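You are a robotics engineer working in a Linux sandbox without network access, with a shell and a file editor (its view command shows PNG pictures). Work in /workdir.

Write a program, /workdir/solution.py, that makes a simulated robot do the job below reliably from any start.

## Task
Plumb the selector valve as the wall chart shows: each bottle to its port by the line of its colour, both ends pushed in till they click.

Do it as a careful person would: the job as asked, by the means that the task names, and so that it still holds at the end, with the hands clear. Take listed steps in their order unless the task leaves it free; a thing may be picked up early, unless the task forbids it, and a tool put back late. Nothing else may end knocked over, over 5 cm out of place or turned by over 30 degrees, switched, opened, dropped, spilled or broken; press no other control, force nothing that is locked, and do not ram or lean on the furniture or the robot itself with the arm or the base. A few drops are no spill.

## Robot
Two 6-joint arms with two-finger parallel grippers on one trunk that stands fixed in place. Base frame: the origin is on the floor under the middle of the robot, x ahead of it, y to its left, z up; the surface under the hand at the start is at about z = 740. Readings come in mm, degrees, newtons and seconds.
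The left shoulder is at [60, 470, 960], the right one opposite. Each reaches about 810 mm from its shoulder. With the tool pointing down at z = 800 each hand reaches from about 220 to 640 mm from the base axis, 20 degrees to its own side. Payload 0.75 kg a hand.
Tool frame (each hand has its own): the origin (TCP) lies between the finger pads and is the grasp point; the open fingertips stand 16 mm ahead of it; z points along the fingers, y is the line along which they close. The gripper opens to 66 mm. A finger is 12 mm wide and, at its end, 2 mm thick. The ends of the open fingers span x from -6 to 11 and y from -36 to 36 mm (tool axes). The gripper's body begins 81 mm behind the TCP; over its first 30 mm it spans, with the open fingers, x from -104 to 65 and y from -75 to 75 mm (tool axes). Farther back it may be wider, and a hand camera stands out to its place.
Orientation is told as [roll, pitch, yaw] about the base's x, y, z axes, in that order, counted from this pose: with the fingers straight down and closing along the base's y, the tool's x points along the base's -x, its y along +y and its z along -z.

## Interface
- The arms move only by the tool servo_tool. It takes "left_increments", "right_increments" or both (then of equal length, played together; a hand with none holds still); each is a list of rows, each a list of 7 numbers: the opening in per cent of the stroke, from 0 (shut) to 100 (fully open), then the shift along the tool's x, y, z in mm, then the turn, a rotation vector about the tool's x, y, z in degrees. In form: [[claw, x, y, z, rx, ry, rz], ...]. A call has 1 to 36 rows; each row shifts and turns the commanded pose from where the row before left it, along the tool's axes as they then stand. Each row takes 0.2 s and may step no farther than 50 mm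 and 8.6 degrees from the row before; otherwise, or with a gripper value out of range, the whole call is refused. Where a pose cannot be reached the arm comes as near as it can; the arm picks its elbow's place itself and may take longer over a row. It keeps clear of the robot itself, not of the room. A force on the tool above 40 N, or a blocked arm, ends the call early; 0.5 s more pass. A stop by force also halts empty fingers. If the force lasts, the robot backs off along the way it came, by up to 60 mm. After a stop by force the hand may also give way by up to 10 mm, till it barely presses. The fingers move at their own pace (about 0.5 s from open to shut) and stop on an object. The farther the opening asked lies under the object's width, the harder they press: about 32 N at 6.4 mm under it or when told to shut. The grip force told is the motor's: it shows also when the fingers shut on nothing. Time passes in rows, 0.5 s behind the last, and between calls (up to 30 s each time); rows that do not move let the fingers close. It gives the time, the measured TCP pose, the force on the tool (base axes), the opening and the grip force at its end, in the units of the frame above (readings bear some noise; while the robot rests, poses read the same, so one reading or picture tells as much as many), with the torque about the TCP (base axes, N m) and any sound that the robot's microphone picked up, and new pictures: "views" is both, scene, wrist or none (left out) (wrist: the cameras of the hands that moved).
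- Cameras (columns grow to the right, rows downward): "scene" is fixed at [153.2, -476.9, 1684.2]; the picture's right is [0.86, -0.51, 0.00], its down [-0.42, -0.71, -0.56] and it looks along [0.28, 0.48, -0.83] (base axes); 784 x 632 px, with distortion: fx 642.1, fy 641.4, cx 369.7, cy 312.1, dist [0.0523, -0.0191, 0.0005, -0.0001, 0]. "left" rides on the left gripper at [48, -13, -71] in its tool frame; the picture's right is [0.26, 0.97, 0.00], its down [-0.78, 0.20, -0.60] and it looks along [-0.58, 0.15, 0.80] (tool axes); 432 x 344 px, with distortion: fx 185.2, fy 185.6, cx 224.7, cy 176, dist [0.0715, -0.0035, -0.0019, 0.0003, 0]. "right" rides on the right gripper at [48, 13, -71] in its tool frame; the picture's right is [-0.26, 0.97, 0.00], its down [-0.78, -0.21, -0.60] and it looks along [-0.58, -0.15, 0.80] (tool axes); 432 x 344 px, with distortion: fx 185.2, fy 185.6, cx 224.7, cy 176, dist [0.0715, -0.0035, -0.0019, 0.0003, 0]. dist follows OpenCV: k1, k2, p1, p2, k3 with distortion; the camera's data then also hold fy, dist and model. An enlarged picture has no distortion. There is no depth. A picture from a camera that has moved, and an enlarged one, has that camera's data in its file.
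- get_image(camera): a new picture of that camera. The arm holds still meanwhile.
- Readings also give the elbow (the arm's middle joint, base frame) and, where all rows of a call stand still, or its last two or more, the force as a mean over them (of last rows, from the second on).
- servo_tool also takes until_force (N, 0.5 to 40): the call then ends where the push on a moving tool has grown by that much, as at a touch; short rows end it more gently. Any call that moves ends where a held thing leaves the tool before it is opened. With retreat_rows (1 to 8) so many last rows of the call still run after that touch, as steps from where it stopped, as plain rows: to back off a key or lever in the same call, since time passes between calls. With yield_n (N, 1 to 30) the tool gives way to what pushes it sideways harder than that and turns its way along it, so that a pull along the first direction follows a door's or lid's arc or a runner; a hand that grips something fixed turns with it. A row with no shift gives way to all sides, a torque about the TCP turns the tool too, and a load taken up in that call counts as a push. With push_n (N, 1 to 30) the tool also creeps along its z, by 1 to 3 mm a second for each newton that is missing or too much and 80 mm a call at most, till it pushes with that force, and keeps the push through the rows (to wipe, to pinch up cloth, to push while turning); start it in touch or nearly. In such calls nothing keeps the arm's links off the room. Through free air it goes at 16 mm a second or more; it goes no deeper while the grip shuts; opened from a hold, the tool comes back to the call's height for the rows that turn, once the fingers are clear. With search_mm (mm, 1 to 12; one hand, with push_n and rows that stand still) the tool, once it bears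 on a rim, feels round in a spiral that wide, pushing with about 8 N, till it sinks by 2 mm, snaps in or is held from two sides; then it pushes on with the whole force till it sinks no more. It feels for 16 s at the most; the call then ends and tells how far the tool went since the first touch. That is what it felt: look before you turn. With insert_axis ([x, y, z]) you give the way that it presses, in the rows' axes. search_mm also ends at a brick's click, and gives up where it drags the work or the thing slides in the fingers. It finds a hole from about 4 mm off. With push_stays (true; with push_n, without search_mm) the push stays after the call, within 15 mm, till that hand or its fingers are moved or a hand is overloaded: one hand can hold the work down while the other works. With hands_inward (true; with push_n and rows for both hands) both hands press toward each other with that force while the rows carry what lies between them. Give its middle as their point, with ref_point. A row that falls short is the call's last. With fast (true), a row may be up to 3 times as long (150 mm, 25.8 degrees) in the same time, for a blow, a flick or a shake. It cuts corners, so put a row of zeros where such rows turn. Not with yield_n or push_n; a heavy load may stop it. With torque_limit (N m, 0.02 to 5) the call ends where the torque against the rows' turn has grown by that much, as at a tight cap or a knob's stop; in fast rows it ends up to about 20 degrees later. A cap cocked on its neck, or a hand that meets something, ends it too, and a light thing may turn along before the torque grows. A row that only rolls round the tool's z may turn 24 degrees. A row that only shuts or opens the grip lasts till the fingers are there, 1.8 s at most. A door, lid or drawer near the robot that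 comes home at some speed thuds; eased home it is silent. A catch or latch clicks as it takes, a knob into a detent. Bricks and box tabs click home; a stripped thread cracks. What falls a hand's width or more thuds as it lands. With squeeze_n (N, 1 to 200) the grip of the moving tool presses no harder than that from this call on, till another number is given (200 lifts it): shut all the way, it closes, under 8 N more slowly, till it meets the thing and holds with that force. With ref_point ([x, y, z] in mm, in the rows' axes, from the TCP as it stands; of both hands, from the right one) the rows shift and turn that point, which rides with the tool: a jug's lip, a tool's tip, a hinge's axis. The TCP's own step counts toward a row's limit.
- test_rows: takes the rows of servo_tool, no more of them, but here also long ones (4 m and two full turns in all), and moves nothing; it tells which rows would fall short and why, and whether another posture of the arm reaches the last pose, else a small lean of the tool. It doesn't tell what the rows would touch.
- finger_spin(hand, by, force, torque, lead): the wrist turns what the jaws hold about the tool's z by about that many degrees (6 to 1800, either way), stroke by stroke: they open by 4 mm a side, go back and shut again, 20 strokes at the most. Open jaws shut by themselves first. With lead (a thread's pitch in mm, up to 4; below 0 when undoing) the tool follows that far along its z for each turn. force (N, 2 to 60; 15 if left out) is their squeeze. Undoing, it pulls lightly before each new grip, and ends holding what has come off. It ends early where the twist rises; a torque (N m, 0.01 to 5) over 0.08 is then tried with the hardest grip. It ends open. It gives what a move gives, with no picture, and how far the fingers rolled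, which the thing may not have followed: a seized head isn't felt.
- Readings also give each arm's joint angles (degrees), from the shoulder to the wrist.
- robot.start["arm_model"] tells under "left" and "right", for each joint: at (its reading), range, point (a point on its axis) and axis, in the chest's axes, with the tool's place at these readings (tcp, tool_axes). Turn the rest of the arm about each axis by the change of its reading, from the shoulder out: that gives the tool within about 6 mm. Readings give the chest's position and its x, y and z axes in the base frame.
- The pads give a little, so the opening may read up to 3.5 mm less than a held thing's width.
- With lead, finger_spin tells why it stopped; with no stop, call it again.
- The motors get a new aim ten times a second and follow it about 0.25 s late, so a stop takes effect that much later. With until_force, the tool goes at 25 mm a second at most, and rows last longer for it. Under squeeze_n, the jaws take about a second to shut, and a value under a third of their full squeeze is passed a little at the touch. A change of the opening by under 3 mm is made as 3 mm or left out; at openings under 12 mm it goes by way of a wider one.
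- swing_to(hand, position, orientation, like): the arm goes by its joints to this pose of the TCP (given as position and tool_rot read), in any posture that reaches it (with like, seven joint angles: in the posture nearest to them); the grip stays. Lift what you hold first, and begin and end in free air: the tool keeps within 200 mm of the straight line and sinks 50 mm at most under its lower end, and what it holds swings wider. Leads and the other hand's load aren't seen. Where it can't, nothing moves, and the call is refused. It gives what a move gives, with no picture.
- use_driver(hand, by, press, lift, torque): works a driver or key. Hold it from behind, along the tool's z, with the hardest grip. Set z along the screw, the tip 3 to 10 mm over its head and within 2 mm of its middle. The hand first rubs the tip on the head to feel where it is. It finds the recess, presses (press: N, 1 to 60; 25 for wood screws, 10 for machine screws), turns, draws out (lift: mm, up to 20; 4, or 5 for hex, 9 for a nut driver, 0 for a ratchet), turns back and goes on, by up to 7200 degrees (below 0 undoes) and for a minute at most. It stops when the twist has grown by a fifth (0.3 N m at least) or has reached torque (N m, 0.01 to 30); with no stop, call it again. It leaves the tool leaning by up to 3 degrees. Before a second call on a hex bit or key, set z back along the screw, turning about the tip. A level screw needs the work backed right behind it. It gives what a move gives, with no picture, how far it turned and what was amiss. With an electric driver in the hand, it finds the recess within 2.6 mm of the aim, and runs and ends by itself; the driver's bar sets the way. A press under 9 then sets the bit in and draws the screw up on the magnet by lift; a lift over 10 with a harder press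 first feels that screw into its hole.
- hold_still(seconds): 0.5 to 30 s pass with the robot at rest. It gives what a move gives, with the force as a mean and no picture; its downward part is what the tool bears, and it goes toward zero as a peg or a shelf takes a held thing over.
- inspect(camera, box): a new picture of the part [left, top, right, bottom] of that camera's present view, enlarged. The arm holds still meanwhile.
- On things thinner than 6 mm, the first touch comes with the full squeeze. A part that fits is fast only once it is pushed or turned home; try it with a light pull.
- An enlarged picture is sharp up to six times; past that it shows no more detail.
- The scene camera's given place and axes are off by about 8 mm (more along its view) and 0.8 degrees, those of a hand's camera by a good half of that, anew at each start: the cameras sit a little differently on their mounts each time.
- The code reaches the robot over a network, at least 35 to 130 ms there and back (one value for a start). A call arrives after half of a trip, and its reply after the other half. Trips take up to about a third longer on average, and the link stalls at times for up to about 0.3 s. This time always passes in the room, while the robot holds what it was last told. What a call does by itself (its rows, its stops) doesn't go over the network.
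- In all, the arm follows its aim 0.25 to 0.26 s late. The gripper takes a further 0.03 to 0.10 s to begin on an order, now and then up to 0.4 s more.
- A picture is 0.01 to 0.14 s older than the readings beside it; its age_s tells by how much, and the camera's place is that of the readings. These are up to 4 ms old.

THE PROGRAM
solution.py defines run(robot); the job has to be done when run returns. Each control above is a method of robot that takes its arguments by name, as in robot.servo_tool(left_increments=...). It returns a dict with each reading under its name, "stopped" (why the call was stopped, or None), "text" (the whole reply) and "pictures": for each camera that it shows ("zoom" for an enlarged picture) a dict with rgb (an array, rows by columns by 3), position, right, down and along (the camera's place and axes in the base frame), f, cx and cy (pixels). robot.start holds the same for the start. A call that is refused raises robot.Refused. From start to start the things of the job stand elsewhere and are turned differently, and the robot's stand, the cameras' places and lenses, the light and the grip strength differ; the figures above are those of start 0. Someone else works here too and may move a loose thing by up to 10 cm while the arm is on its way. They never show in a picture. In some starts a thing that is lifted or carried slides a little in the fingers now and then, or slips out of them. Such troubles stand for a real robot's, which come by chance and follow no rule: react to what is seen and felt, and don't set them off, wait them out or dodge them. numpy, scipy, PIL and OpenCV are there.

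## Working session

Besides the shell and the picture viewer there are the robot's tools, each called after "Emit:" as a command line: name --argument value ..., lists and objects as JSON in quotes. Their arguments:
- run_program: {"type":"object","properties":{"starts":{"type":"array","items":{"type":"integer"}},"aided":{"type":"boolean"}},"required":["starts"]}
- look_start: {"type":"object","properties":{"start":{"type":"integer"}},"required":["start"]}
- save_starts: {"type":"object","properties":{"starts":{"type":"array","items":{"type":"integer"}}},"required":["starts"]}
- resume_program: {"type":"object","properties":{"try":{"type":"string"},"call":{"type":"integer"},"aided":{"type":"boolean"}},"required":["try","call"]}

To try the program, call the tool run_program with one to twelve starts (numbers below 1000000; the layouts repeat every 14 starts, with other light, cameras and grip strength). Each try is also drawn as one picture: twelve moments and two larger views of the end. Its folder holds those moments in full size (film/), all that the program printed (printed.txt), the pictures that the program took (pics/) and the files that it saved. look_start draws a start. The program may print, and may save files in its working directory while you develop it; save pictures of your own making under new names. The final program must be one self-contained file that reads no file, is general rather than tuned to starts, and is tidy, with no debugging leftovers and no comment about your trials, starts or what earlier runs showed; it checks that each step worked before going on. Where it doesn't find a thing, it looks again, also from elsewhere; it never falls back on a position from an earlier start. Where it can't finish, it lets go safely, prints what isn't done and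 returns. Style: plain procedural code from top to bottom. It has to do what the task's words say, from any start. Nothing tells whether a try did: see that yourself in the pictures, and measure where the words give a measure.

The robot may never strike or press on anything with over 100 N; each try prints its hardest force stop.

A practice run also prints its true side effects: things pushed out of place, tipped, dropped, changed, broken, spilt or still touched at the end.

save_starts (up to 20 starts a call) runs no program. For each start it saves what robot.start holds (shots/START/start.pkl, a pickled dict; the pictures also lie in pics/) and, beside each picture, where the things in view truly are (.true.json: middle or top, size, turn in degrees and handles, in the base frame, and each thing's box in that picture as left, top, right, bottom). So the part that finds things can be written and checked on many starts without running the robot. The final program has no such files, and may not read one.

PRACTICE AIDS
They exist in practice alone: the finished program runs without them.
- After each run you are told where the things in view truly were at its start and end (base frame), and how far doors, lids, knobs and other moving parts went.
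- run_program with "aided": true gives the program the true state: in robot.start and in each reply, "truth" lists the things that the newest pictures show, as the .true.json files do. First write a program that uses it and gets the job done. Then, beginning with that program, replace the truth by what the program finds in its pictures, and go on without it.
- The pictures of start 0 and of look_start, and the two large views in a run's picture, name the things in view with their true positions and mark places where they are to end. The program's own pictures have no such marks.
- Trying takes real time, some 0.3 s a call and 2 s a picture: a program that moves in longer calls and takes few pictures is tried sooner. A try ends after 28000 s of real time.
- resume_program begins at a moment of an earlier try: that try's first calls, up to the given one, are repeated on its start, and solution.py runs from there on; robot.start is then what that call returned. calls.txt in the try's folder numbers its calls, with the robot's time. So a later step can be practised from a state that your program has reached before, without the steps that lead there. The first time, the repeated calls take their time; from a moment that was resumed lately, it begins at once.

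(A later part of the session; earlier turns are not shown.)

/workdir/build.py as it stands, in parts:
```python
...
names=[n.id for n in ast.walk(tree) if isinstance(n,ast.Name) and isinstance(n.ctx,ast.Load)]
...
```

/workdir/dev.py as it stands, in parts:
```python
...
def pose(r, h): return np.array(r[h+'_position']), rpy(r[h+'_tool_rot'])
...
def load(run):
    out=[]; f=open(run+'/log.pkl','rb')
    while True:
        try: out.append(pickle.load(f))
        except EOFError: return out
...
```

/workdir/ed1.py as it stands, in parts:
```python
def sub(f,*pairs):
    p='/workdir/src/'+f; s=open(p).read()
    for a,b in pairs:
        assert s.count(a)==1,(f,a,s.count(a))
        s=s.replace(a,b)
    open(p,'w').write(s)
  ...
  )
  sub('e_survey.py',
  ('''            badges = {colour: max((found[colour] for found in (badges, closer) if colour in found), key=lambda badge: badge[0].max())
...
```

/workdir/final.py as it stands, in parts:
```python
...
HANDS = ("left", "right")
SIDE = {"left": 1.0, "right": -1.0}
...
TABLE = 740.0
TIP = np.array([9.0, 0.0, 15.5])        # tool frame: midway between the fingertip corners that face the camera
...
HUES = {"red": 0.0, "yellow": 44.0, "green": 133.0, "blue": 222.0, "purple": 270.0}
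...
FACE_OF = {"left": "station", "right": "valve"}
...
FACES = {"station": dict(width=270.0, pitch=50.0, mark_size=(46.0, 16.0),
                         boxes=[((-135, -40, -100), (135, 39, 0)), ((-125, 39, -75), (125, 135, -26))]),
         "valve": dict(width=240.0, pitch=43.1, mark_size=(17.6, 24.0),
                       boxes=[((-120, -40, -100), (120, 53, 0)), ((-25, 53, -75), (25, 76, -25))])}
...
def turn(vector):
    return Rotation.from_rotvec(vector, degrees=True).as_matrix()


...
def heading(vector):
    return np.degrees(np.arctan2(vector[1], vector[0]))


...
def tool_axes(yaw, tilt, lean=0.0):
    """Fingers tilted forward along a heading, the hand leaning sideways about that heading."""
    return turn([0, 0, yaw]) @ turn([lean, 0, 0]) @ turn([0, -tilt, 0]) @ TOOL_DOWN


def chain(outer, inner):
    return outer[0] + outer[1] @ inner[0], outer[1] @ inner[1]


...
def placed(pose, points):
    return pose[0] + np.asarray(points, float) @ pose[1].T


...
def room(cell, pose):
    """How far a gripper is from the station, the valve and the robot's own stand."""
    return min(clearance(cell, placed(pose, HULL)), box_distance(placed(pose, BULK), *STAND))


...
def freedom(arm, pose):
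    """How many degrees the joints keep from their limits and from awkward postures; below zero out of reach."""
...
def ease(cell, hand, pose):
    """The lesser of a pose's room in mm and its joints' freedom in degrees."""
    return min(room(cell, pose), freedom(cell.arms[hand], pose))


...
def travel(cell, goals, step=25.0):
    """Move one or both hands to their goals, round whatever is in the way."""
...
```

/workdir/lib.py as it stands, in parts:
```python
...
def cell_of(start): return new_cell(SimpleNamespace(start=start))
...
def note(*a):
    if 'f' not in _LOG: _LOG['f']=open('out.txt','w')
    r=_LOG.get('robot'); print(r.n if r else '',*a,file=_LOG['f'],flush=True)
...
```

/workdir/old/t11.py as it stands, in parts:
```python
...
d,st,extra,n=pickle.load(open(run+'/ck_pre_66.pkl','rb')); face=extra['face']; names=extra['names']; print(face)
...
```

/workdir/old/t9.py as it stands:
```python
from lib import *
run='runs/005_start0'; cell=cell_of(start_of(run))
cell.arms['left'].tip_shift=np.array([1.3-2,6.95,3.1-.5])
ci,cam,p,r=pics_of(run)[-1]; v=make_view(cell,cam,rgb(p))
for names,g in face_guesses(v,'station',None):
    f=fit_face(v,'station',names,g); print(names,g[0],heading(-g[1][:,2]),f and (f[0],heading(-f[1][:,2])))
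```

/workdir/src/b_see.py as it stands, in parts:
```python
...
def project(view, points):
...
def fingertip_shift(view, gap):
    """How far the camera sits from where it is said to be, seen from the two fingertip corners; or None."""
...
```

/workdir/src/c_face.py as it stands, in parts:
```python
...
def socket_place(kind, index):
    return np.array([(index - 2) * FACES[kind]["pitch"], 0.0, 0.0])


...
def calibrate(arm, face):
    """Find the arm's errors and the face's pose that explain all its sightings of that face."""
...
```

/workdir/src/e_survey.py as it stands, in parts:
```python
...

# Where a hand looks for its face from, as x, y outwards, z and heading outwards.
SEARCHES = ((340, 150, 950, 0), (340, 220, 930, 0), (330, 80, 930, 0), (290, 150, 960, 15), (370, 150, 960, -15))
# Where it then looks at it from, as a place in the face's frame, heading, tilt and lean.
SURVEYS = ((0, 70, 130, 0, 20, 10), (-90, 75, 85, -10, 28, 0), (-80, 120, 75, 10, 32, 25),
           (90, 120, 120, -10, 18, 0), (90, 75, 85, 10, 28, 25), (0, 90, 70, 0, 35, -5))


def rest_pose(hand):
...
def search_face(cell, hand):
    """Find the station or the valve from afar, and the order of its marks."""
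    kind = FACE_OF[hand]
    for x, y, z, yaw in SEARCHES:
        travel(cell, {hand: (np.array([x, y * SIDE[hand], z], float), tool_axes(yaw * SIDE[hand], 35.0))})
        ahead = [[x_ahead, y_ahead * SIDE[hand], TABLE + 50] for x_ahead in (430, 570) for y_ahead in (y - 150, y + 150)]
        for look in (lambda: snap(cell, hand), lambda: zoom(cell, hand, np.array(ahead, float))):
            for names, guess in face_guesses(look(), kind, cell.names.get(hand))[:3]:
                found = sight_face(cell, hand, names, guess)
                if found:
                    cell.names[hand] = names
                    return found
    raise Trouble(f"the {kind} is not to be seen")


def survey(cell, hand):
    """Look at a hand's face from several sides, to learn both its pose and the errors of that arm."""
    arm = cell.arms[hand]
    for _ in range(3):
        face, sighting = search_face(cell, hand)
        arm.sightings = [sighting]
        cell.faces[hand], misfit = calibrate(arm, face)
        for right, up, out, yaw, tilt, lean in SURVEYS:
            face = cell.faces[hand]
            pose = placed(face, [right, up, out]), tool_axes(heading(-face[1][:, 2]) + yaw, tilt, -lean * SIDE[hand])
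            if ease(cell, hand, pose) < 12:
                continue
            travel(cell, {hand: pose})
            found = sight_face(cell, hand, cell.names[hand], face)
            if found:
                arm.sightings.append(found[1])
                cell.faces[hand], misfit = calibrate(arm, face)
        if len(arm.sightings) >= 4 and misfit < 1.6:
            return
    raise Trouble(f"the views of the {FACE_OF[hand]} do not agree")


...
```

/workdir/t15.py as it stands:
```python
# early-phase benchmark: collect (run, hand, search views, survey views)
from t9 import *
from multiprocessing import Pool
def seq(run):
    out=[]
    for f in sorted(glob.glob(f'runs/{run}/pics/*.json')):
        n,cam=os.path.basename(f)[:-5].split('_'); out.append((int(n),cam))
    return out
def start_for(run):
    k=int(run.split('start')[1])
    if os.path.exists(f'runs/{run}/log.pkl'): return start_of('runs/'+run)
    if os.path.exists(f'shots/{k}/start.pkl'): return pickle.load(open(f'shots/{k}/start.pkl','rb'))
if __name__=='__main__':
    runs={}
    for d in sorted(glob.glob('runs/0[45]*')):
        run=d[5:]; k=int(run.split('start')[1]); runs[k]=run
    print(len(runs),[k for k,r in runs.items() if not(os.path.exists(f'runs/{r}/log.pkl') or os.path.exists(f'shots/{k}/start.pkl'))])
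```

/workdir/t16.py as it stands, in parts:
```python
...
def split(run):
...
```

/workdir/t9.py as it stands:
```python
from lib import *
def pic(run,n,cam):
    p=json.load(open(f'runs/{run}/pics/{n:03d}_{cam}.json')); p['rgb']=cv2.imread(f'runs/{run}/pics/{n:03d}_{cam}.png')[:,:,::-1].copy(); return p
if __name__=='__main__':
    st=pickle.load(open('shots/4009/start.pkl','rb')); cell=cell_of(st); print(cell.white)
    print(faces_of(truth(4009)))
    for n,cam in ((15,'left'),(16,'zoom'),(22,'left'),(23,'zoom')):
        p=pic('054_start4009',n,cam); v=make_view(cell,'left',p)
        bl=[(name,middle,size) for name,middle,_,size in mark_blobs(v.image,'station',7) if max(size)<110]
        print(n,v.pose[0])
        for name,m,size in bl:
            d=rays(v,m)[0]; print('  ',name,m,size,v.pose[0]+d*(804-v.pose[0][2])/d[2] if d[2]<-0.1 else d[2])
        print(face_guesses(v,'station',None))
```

View /workdir/view/m.png

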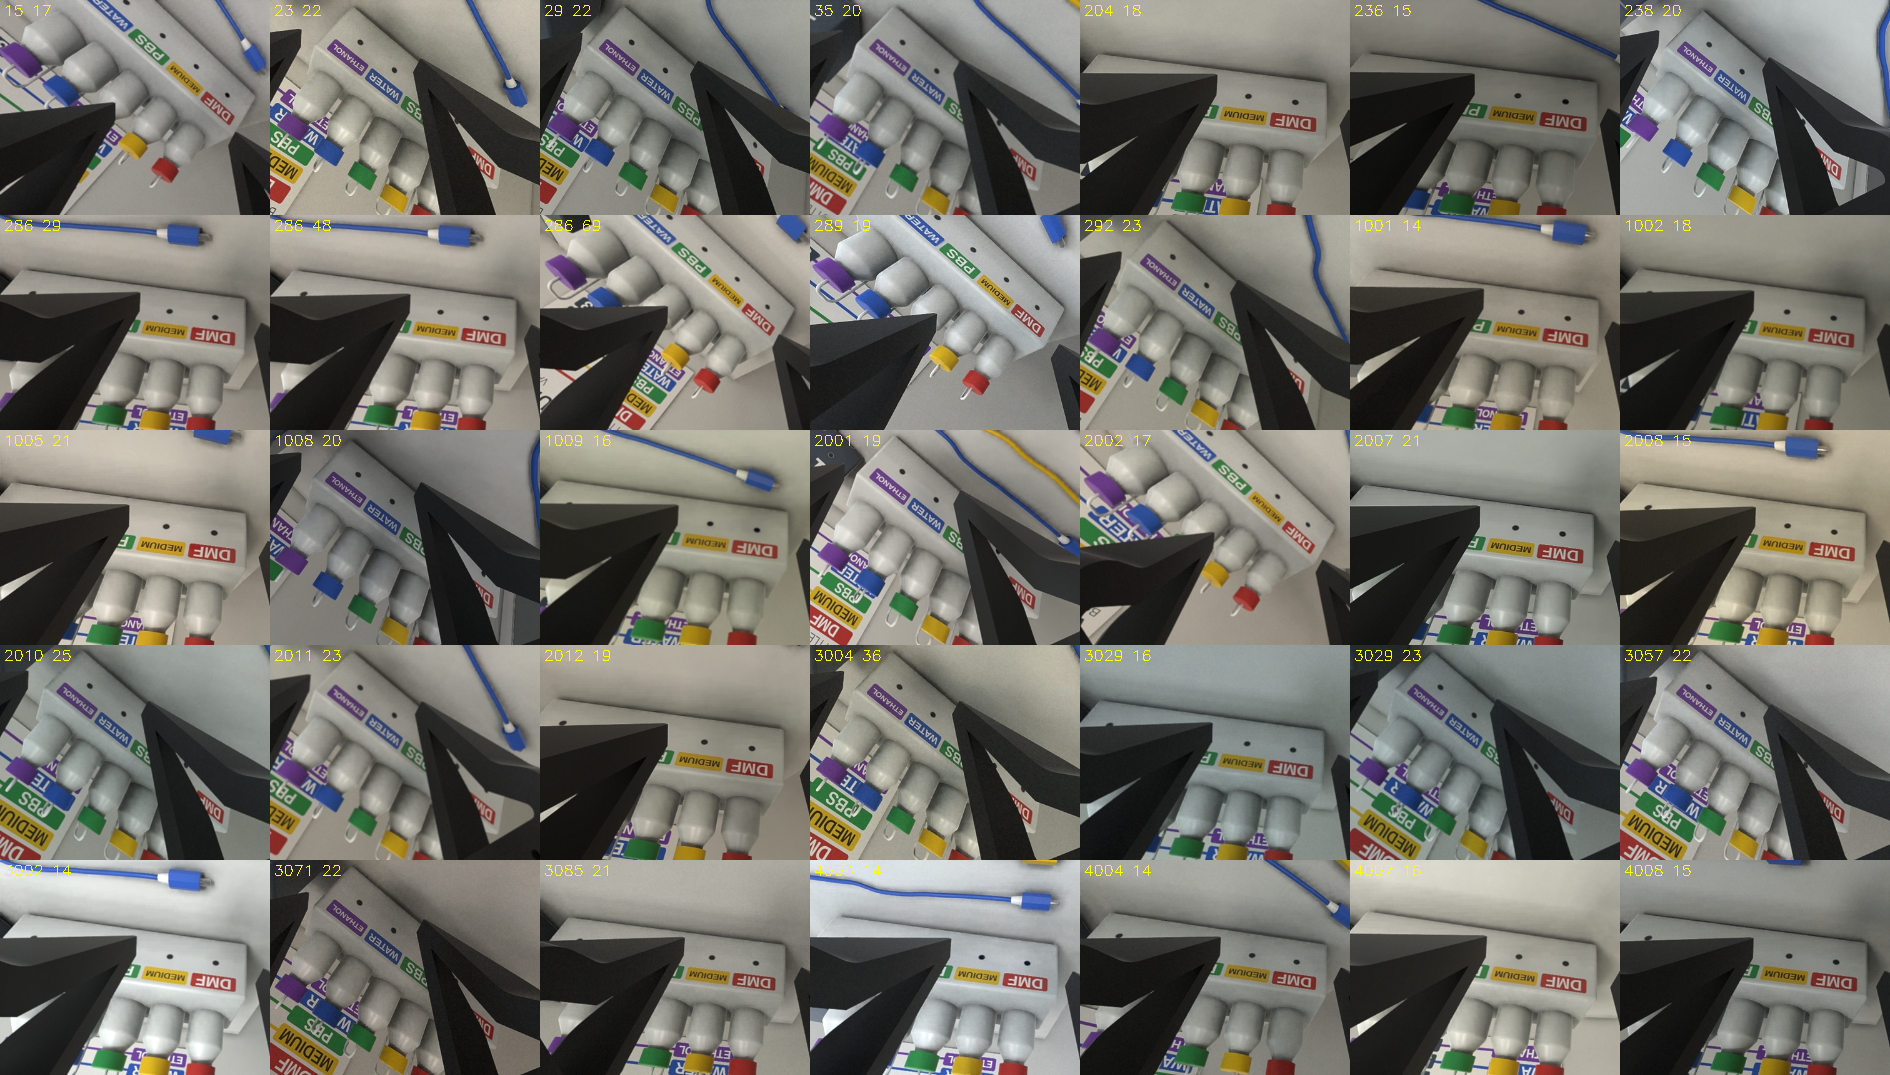

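```bash
cd /workdir && cat > t19.py <<'E'
from t15 import *
E=pickle.load(open('early.pkl','rb')); R=pickle.load(open('e_new.pkl','rb'))
C=[]
for run,r in R.items():
    if r['left']['face'] is None or r['right']['face'] is None: continue
    cell=cell_of(start_for(run)); masks={}
    for h in HANDS:
        fs=sorted(glob.glob(f'runs/{run}/pics/*_{h}.png'))[:14]
        im=np.percentile([cv2.imread(f).max(2) for f in fs],85,axis=0)
        masks[h]=cv2.dilate((im<0.55*np.percentile(im,80)).astype(np.uint8),np.ones((3,3)))
        cell.arms[h].camera_shift=r[h]['shift']; cell.faces[h]=r[h]['face']; cell.arms[h].errors=r[h]['errors']
        cell.lenses[h].image=None
    cell.lenses['scene']=None; cell.robot=None
    C.append((run,cell,masks))
pickle.dump(C,open('occl.pkl','wb'))
cv2.imwrite('view/m.png',np.hstack([C[i][2][h]*255 for i in (3,30) for h in HANDS]))
print(len(C)); print(sorted({(int(r.split('start')[1])%14,):0 for r,_,_ in C}))
for h in HANDS:
    F=np.array([[*c.faces[h][0][:2],heading(-c.faces[h][1][:,2])] for _,c,_ in C]); print(h,F.min(0),F.max(0))
E
python t19.py
```

```text
65
[(0,), (1,), (2,), (3,), (4,), (5,), (6,), (7,), (8,), (9,), (10,), (11,), (12,), (13,)]
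left [445.84  60.32 -16.11] [588.19 235.61  28.01]
right [ 482.68 -218.43  -20.78] [555.73 -51.33  14.99]
```

View /workdir/view/m.png

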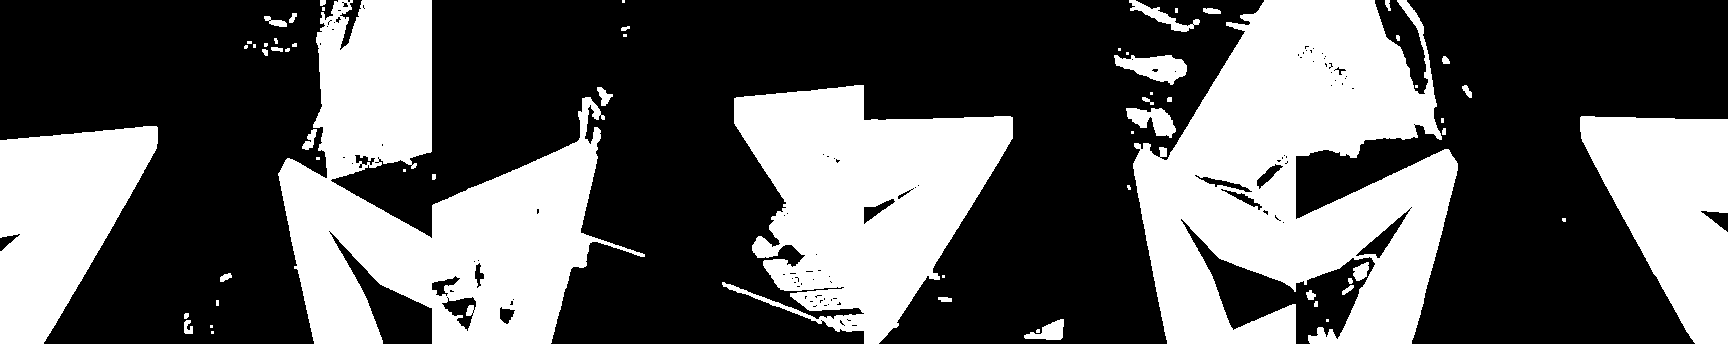

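```bash
cd /workdir && cat > t20.py <<'E'
from lib import *
C=pickle.load(open('occl.pkl','rb'))
def view_at(cell,h,pose,err=None):
    arm=cell.arms[h]; v=SimpleNamespace(**vars(cell.lenses[h])); v.pose=chain(pose,(arm.mount[0]+arm.camera_shift,arm.mount[1])); return v
def mask_of(cell,h):
    v=view_at(cell,h,(np.zeros(3),np.eye(3))); s=SIDE[h]; m=np.zeros((344,432),np.uint8)
    near,far=project(v,[TIP-[0,33*s,0],TIP+[0,33*s,0]])
    for tip,poly in ((near,[(2,-22),(2,2),(-115,220),(-300,220),(-300,-5)]),(far,[(-2,0),(8,-18),(200,95),(200,220),(40,220)])):
        cv2.fillPoly(m,[np.int32(tip+np.array(poly)*[s,1])],1)
    return m
M={(r,h):mask_of(c,h) for r,c,_ in C for h in HANDS}
def visible(r,cell,h,pose):
    v=view_at(cell,h,pose); kind=FACE_OF[h]; w,hh=FACES[kind]['mark_size']; m=M[r,h]; out=[]
    for pts in ([socket_place(kind,i)+np.array(list(product((-w/2,0,w/2),(25-hh/2,25+hh/2),[0]))) for i in range(5)],[socket_place(kind,i)+np.array(list(product((-5,5),(-5,5),[0]))) for i in range(5)]):
        n=0
        for p in pts:
            px=np.round(project(v,placed(cell.faces[h],p))).astype(int)
            n+= bool(np.all((px>=0)&(px<[432,344])) and not m[px[:,1],px[:,0]].any())
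        out.append(n)
    return out
if __name__=='__main__':
    cv2.imwrite('view/m.png',np.hstack([M[C[3][0],h]*100+C[3][2][h]*100 for h in HANDS]))
    rng=np.random.default_rng(0)
    cand=[(x,y,z,yaw,t) for x in (290,340,380) for y in (60,130,200) for z in (900,950) for yaw in (-15,0,15) for t in (35,45,55)]+[(*s,35) for s in SEARCHES]
    S={}
    for cd in cand:
        x,y,z,yaw,t=cd; row=[]
        poses={h:(np.array([x,y*SIDE[h],z],float),tool_axes(yaw*SIDE[h],t)) for h in HANDS}
        fr=freedom(C[0][1].arms['left'],poses['left']); rm=min(room(c,poses[h]) for _,c,_ in C[::3] for h in HANDS)
        if (fr<12 or rm<25) and cd[:4] not in SEARCHES: continue
        for r,c,_ in C:
            for h in HANDS:
                p=poses[h]; p=(p[0],turn(rng.normal(0,2,3))@p[1]); a,b=visible(r,c,h,p); row.append(a==5 and b>=3)
        S[cd]=np.array(row).reshape(-1,2),round(fr),round(rm)
    for cd in sorted(S,key=lambda cd:-S[cd][0][:,0].mean())[:14]+[(*s,35) for s in SEARCHES]: print(cd,S[cd][0].mean(0),S[cd][1:])
E
python t20.py
```

```text
(290, 60, 950, 15, 55) [0.95 0.98] (43, 93)
(290, 200, 950, 0, 55) [0.94 0.94] (45, 93)
(340, 200, 950, -15, 55) [0.94 1.  ] (41, 103)
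(290, 130, 950, 0, 55) [0.92 0.98] (56, 93)
(290, 60, 950, 0, 55) [0.91 0.95] (50, 93)
(290, 130, 950, -15, 55) [0.91 0.97] (51, 93)
(290, 200, 950, -15, 55) [0.91 0.89] (37, 93)
(290, 130, 950, 15, 55) [0.89 0.82] (50, 93)
(340, 130, 950, 0, 55) [0.89 0.97] (59, 105)
(340, 60, 950, 0, 55) [0.86 1.  ] (48, 105)
(340, 60, 950, 15, 55) [0.86 0.88] (41, 103)
(340, 200, 950, 0, 55) [0.83 0.68] (48, 105)
(380, 60, 950, 15, 55) [0.78 0.55] (39, 70)
(380, 200, 950, -15, 55) [0.78 0.85] (45, 76)
(340, 150, 950, 0, 35) [0.15 0.11] (64, 117)
(340, 220, 930, 0, 35) [0.08 0.  ] (52, 119)
(330, 80, 930, 0, 35) [0.08 0.09] (52, 116)
(290, 150, 960, 15, 35) [0.05 0.05] (57, 139)
(370, 150, 960, -15, 35) [0.38 0.34] (66, 88)
```

```bash
cd /workdir && cat > t21.py <<'E'
from t20 import *
from multiprocessing import Pool
seen={}
for r,c,m in C: seen.setdefault(int(r.split('start')[1])%14,[]).append((r,c))
CC=[x for v in seen.values() for x in v[:2]]
def job(cd):
    rng=np.random.default_rng(0)
    right,up,out,yaw,tilt,lean=cd; row=[]
    for r,c in CC:
        for h in HANDS:
            face=c.faces[h]; pose=placed(face,[right,up,out]),tool_axes(heading(-face[1][:,2])+yaw,tilt,-lean*SIDE[h])
            e=ease(c,h,pose)>=12; a,b=visible(r,c,h,(pose[0],turn(rng.normal(0,1,3))@pose[1])); row.append((e,e and a>=3 and b>=3))
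    return cd,np.array(row).reshape(-1,2,2)
if __name__=='__main__':
    cand=list(SURVEYS)+[(right,up,out,yaw,tilt,lean) for right in (-50,0,50) for up,out in ((90,100),(125,70),(110,130)) for yaw in (-15,0,15) for tilt in (30,45) for lean in (0,15,30)]
    with Pool(2) as P: S=dict(P.map(job,cand))
    for cd in list(SURVEYS)+sorted(S,key=lambda cd:-S[cd][:,:,1].mean(0).min())[:32]: print(cd,'reach',S[cd][:,:,0].mean(0),'good',S[cd][:,:,1].mean(0))
E
time python t21.py
```

```text
(0, 70, 130, 0, 20, 10) reach [1. 1.] good [1. 1.]
(-90, 75, 85, -10, 28, 0) reach [1.   0.86] good [0.   0.86]
(-80, 120, 75, 10, 32, 25) reach [0.61 1.  ] good [0.61 0.  ]
(90, 120, 120, -10, 18, 0) reach [0.79 1.  ] good [0. 0.]
(90, 75, 85, 10, 28, 25) reach [0.79 0.36] good [0.14 0.21]
(0, 90, 70, 0, 35, -5) reach [1. 1.] good [0.   0.04]
(0, 70, 130, 0, 20, 10) reach [1. 1.] good [1. 1.]
(-50, 125, 70, 15, 30, 0) reach [1. 1.] good [1. 1.]
(0, 125, 70, -15, 30, 0) reach [1. 1.] good [1. 1.]
(0, 125, 70, -15, 30, 15) reach [1. 1.] good [1. 1.]
(0, 125, 70, 0, 30, 15) reach [1. 1.] good [1. 1.]
(0, 110, 130, 15, 30, 15) reach [1. 1.] good [1. 1.]
(50, 125, 70, -15, 30, 15) reach [1. 1.] good [1. 1.]
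(-50, 125, 70, 15, 30, 15) reach [1. 1.] good [0.96 0.96]
(0, 125, 70, 15, 30, 15) reach [1. 1.] good [0.96 1.  ]
(0, 110, 130, -15, 30, 15) reach [1. 1.] good [0.96 1.  ]
(0, 110, 130, 0, 30, 15) reach [1. 1.] good [0.96 1.  ]
(50, 110, 130, 0, 30, 15) reach [1.   0.96] good [0.96 0.96]
(-50, 125, 70, 0, 45, 0) reach [0.93 1.  ] good [0.93 1.  ]
(0, 125, 70, 0, 45, 0) reach [0.93 1.  ] good [0.93 1.  ]
(0, 125, 70, 15, 30, 0) reach [0.93 1.  ] good [0.93 1.  ]
(50, 125, 70, -15, 30, 0) reach [0.93 1.  ] good [0.93 1.  ]
(50, 125, 70, 0, 45, 0) reach [0.93 1.  ] good [0.93 1.  ]
(50, 110, 130, -15, 45, 0) reach [0.93 1.  ] good [0.93 1.  ]
(50, 110, 130, 15, 30, 15) reach [0.93 1.  ] good [0.93 1.  ]
(-50, 125, 70, 0, 30, 0) reach [1. 1.] good [0.89 1.  ]
(-50, 110, 130, 0, 30, 15) reach [0.93 1.  ] good [0.89 1.  ]
(-50, 110, 130, 15, 45, 0) reach [1. 1.] good [0.89 1.  ]
(0, 90, 100, 15, 30, 15) reach [0.93 1.  ] good [0.89 1.  ]
(0, 125, 70, 0, 30, 0) reach [1. 1.] good [0.89 0.89]
(0, 110, 130, 15, 30, 0) reach [1. 1.] good [0.89 1.  ]
(50, 90, 100, 15, 30, 15) reach [0.93 1.  ] good [0.89 1.  ]
(-50, 125, 70, -15, 30, 0) reach [1.   0.93] good [0.86 0.93]
(-50, 110, 130, 0, 45, 0) reach [0.93 1.  ] good [0.86 1.  ]
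(0, 90, 100, 15, 30, 0) reach [0.93 1.  ] good [0.86 0.96]
(0, 125, 70, -15, 45, 0) reach [0.86 1.  ] good [0.86 1.  ]
(-50, 110, 130, -15, 30, 15) reach [0.82 1.  ] good [0.82 1.  ]
(50, 125, 70, 0, 30, 0) reach [0.86 1.  ] good [0.82 1.  ]
real	0m8.277s
user	0m15.678s
sys	0m0.052s
```

```bash
cd /workdir && python - <<'E'
from ed1 import sub
sub('e_survey.py',
("""# Where a hand looks for its face from, as x, y outwards, z and heading outwards.
SEARCHES = ((340, 150, 950, 0), (340, 220, 930, 0), (330, 80, 930, 0), (290, 150, 960, 15), (370, 150, 960, -15))
""","""# Where a hand looks for its face from, as x, y outwards, z, heading outwards and tilt.
SEARCHES = ((340, 150, 950, 0, 35), (340, 130, 950, 0, 55), (340, 200, 950, -15, 55), (290, 60, 950, 15, 55),
            (370, 150, 960, -15, 35), (340, 220, 930, 0, 35), (330, 80, 930, 0, 35), (290, 200, 950, 0, 55))
"""),
("""(90, 75, 85, 10, 28, 25), (0, 90, 70, 0, 35, -5))
""","""(90, 75, 85, 10, 28, 25), (0, 90, 70, 0, 35, -5))
SPARE_SURVEYS = ((-50, 125, 70, 15, 30, 0), (50, 125, 70, -15, 30, 15), (0, 110, 130, 15, 30, 15))
"""),
("""    for x, y, z, yaw in SEARCHES:
        travel(cell, {hand: (np.array([x, y * SIDE[hand], z], float), tool_axes(yaw * SIDE[hand], 35.0))})
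        ahead = [[x_ahead, y_ahead * SIDE[hand], TABLE + 50] for x_ahead in (430, 570) for y_ahead in (y - 150, y + 150)]
""","""    for x, y, z, yaw, tilt in SEARCHES:
        travel(cell, {hand: (np.array([x, y * SIDE[hand], z], float), tool_axes(yaw * SIDE[hand], tilt))})
        ahead = [[x_ahead, y_ahead * SIDE[hand], TABLE + 50] for x_ahead in (430, 590) for y_ahead in (y - 150, y + 150)]
"""),
("""    for _ in range(3):
        face, sighting = search_face(cell, hand)
        arm.sightings = [sighting]
        cell.faces[hand], misfit = calibrate(arm, face)
        for right, up, out, yaw, tilt, lean in SURVEYS:
            face = cell.faces[hand]
            pose = placed(face, [right, up, out]), tool_axes(heading(-face[1][:, 2]) + yaw, tilt, -lean * SIDE[hand])
            if ease(cell, hand, pose) < 12:
                continue
""","""    for most_misfit in (1.6, 2.0, 2.6):
        face, sighting = search_face(cell, hand)
        arm.sightings = [sighting]
        cell.faces[hand], misfit = calibrate(arm, face)
        for number, (right, up, out, yaw, tilt, lean) in enumerate(SURVEYS + SPARE_SURVEYS):
            face = cell.faces[hand]
            pose = placed(face, [right, up, out]), tool_axes(heading(-face[1][:, 2]) + yaw, tilt, -lean * SIDE[hand])
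            if ease(cell, hand, pose) < 12 or number >= len(SURVEYS) and len(arm.sightings) >= 6:
                continue
"""),
("""        if len(arm.sightings) >= 4 and misfit < 1.6:
            return
""","""        marks_seen = {x for _, models, _ in arm.sightings for x, y, _ in models if y > 0}
        note("   survey", hand, len(arm.sightings), round(misfit, 2), len(marks_seen), arm.camera_shift)
        if hand == "left" and len(marks_seen) < len(HUES):
            del cell.names[hand]
        elif len(arm.sightings) >= 4 and misfit < most_misfit:
            return
"""))
E
python build.py; cat drv.py; cat res.py; cat > t22.py <<'E'
from t11 import *
from multiprocessing import Pool
def job(k):
    st=pickle.load(open(f'shots/{k}/start.pkl','rb')); cell=cell_of(st); row=[k]
    for h in HANDS:
        v=cell.lenses[h]; sh=fingertip_shift(v,66.0); row+=list(sh) if sh is not None else [np.nan]*3
        g=cv2.GaussianBlur(v.image.mean(2),(0,0),0.5); gm=np.hypot(cv2.Sobel(g,cv2.CV_32F,1,0),cv2.Sobel(g,cv2.CV_32F,0,1))/8
        rng=cv2.dilate(g,np.ones((9,9)))-cv2.erode(g,np.ones((9,9))); top=(gm==cv2.dilate(gm,np.ones((3,3))))&(rng>0.5*np.percentile(g,80))
        row.append(np.percentile((gm/np.maximum(rng,1))[top],75))
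        b=v.image.mean(2); row.append(np.median(np.abs(b-cv2.medianBlur(b,3))[b>np.percentile(b,50)])/np.percentile(b,75)*100); row.append(np.percentile(b,75))
    return row
if __name__=='__main__':
    ks=sorted(int(d.split('/')[1]) for d in glob.glob('shots/*'))
    with Pool(2) as P: R=np.array(P.map(job,ks))
    np.save('scan2.npy',R); tried={int(d.split('start')[1]) for d in glob.glob('runs/*start*')}
    for j,n in enumerate('Lx Ly Lz Lsharp Lnoise Lbright Rx Ry Rz Rsharp Rnoise Rbright'.split(),1):
        o=[i for i in np.argsort(R[:,j]) if np.isfinite(R[i,j])]; f=lambda i:f"{int(R[i,0])}{'*' if R[i,0] in tried else ''}:{R[i,j]:.2f}"
        print(n.ljust(8),'low',*map(f,o[:4]),' high',*map(f,o[-4:]),'nan',len(R)-len(o))
E
python t22.py
```

```text
unused globals {'run'}
undefined in call {'arguments'}
undefined in worked {'arguments'}
1590 lines; longest 124 ; over 130: 0 ; over 120: 11
import sys; sys.path.insert(0,'/workdir')
import lib, traceback
def run(robot):
    try: lib.run(robot)
    except Exception:
        lib.note(traceback.format_exc()); raise
# usage: res.py RUNPREFIX...   summary of runs
import sys,glob,re
for a in sys.argv[1:]:
  for run in sorted(glob.glob(f'/workdir/runs/{a}*')):
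    L=open(run+'/out.txt').read().splitlines()
    jabs=[l.split()[2] for l in L if ' jab ' in l]
    print('==',run.split('/')[-1],'jabs',' '.join(jabs),'| parks',sum(' park ' in l for l in L),'| detours',sum(' detour' in l for l in L))
    for l in L:
        if re.search(r'BEHIND|SHIFT|DROP|TROUBLE|SHORT|MOVED|END|Error|hole \[\]|Traceback',l) or 'HEARD' in l and 'snap' not in l: print('   ',l[:230])
Lx       low 4007*:-10.83 4010*:-10.55 3*:-10.28 1005*:-9.40  high 3001*:7.33 285:7.59 253:9.07 264:11.82 nan 2
Ly       low 292*:-6.14 244:-5.30 255:-5.25 297:-5.04  high 3*:6.66 0*:7.24 260:7.36 236*:8.64 nan 2
Lz       low 264:-12.53 285:-10.37 4012*:-9.90 267:-9.57  high 289*:10.81 219:11.26 2012*:11.78 4010*:12.64 nan 2
Lsharp   low 291*:0.30 244:0.31 218:0.31 234:0.31  high 296:0.45 232:0.46 5*:0.46 205:0.46 nan 0
Lnoise   low 0*:0.00 245:0.00 2001*:0.00 254:0.00  high 3004*:0.57 297:0.62 216:0.63 217:0.66 nan 0
Lbright  low 209*:123.34 202*:126.87 287:127.93 264:132.62  high 249:214.99 252:220.54 248*:227.34 4001*:227.54 nan 0
Rx       low 209*:-12.22 2003*:-9.46 224:-9.45 3029*:-9.12  high 237:6.00 210:7.60 1*:9.45 202*:9.58 nan 8
Ry       low 252:-6.78 283:-6.44 1009*:-6.03 236*:-5.93  high 3*:5.63 2009*:5.90 1002*:6.52 204*:6.81 nan 8
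Rz       low 256*:-14.43 275:-12.61 264:-9.02 205:-8.76  high 2004*:9.83 279:11.19 4009*:14.45 224:14.61 nan 8
Rsharp   low 12*:0.31 252:0.31 206:0.32 235:0.32  high 5*:0.45 202*:0.45 267:0.45 234:0.45 nan 0
Rnoise   low 214:0.00 287:0.00 227:0.00 272:0.00  high 276:0.59 4009*:0.60 4008*:0.62 279:0.62 nan 0
Rbright  low 294:136.97 230:139.67 251:139.97 258:141.16  high 263:214.96 1006*:216.96 4001*:223.54 286*:225.75 nan 0
```

```bash
cd /workdir && cp drv.py solution.py && rm -rf runs/040_* runs/041_*
```

```text
(no output)
```

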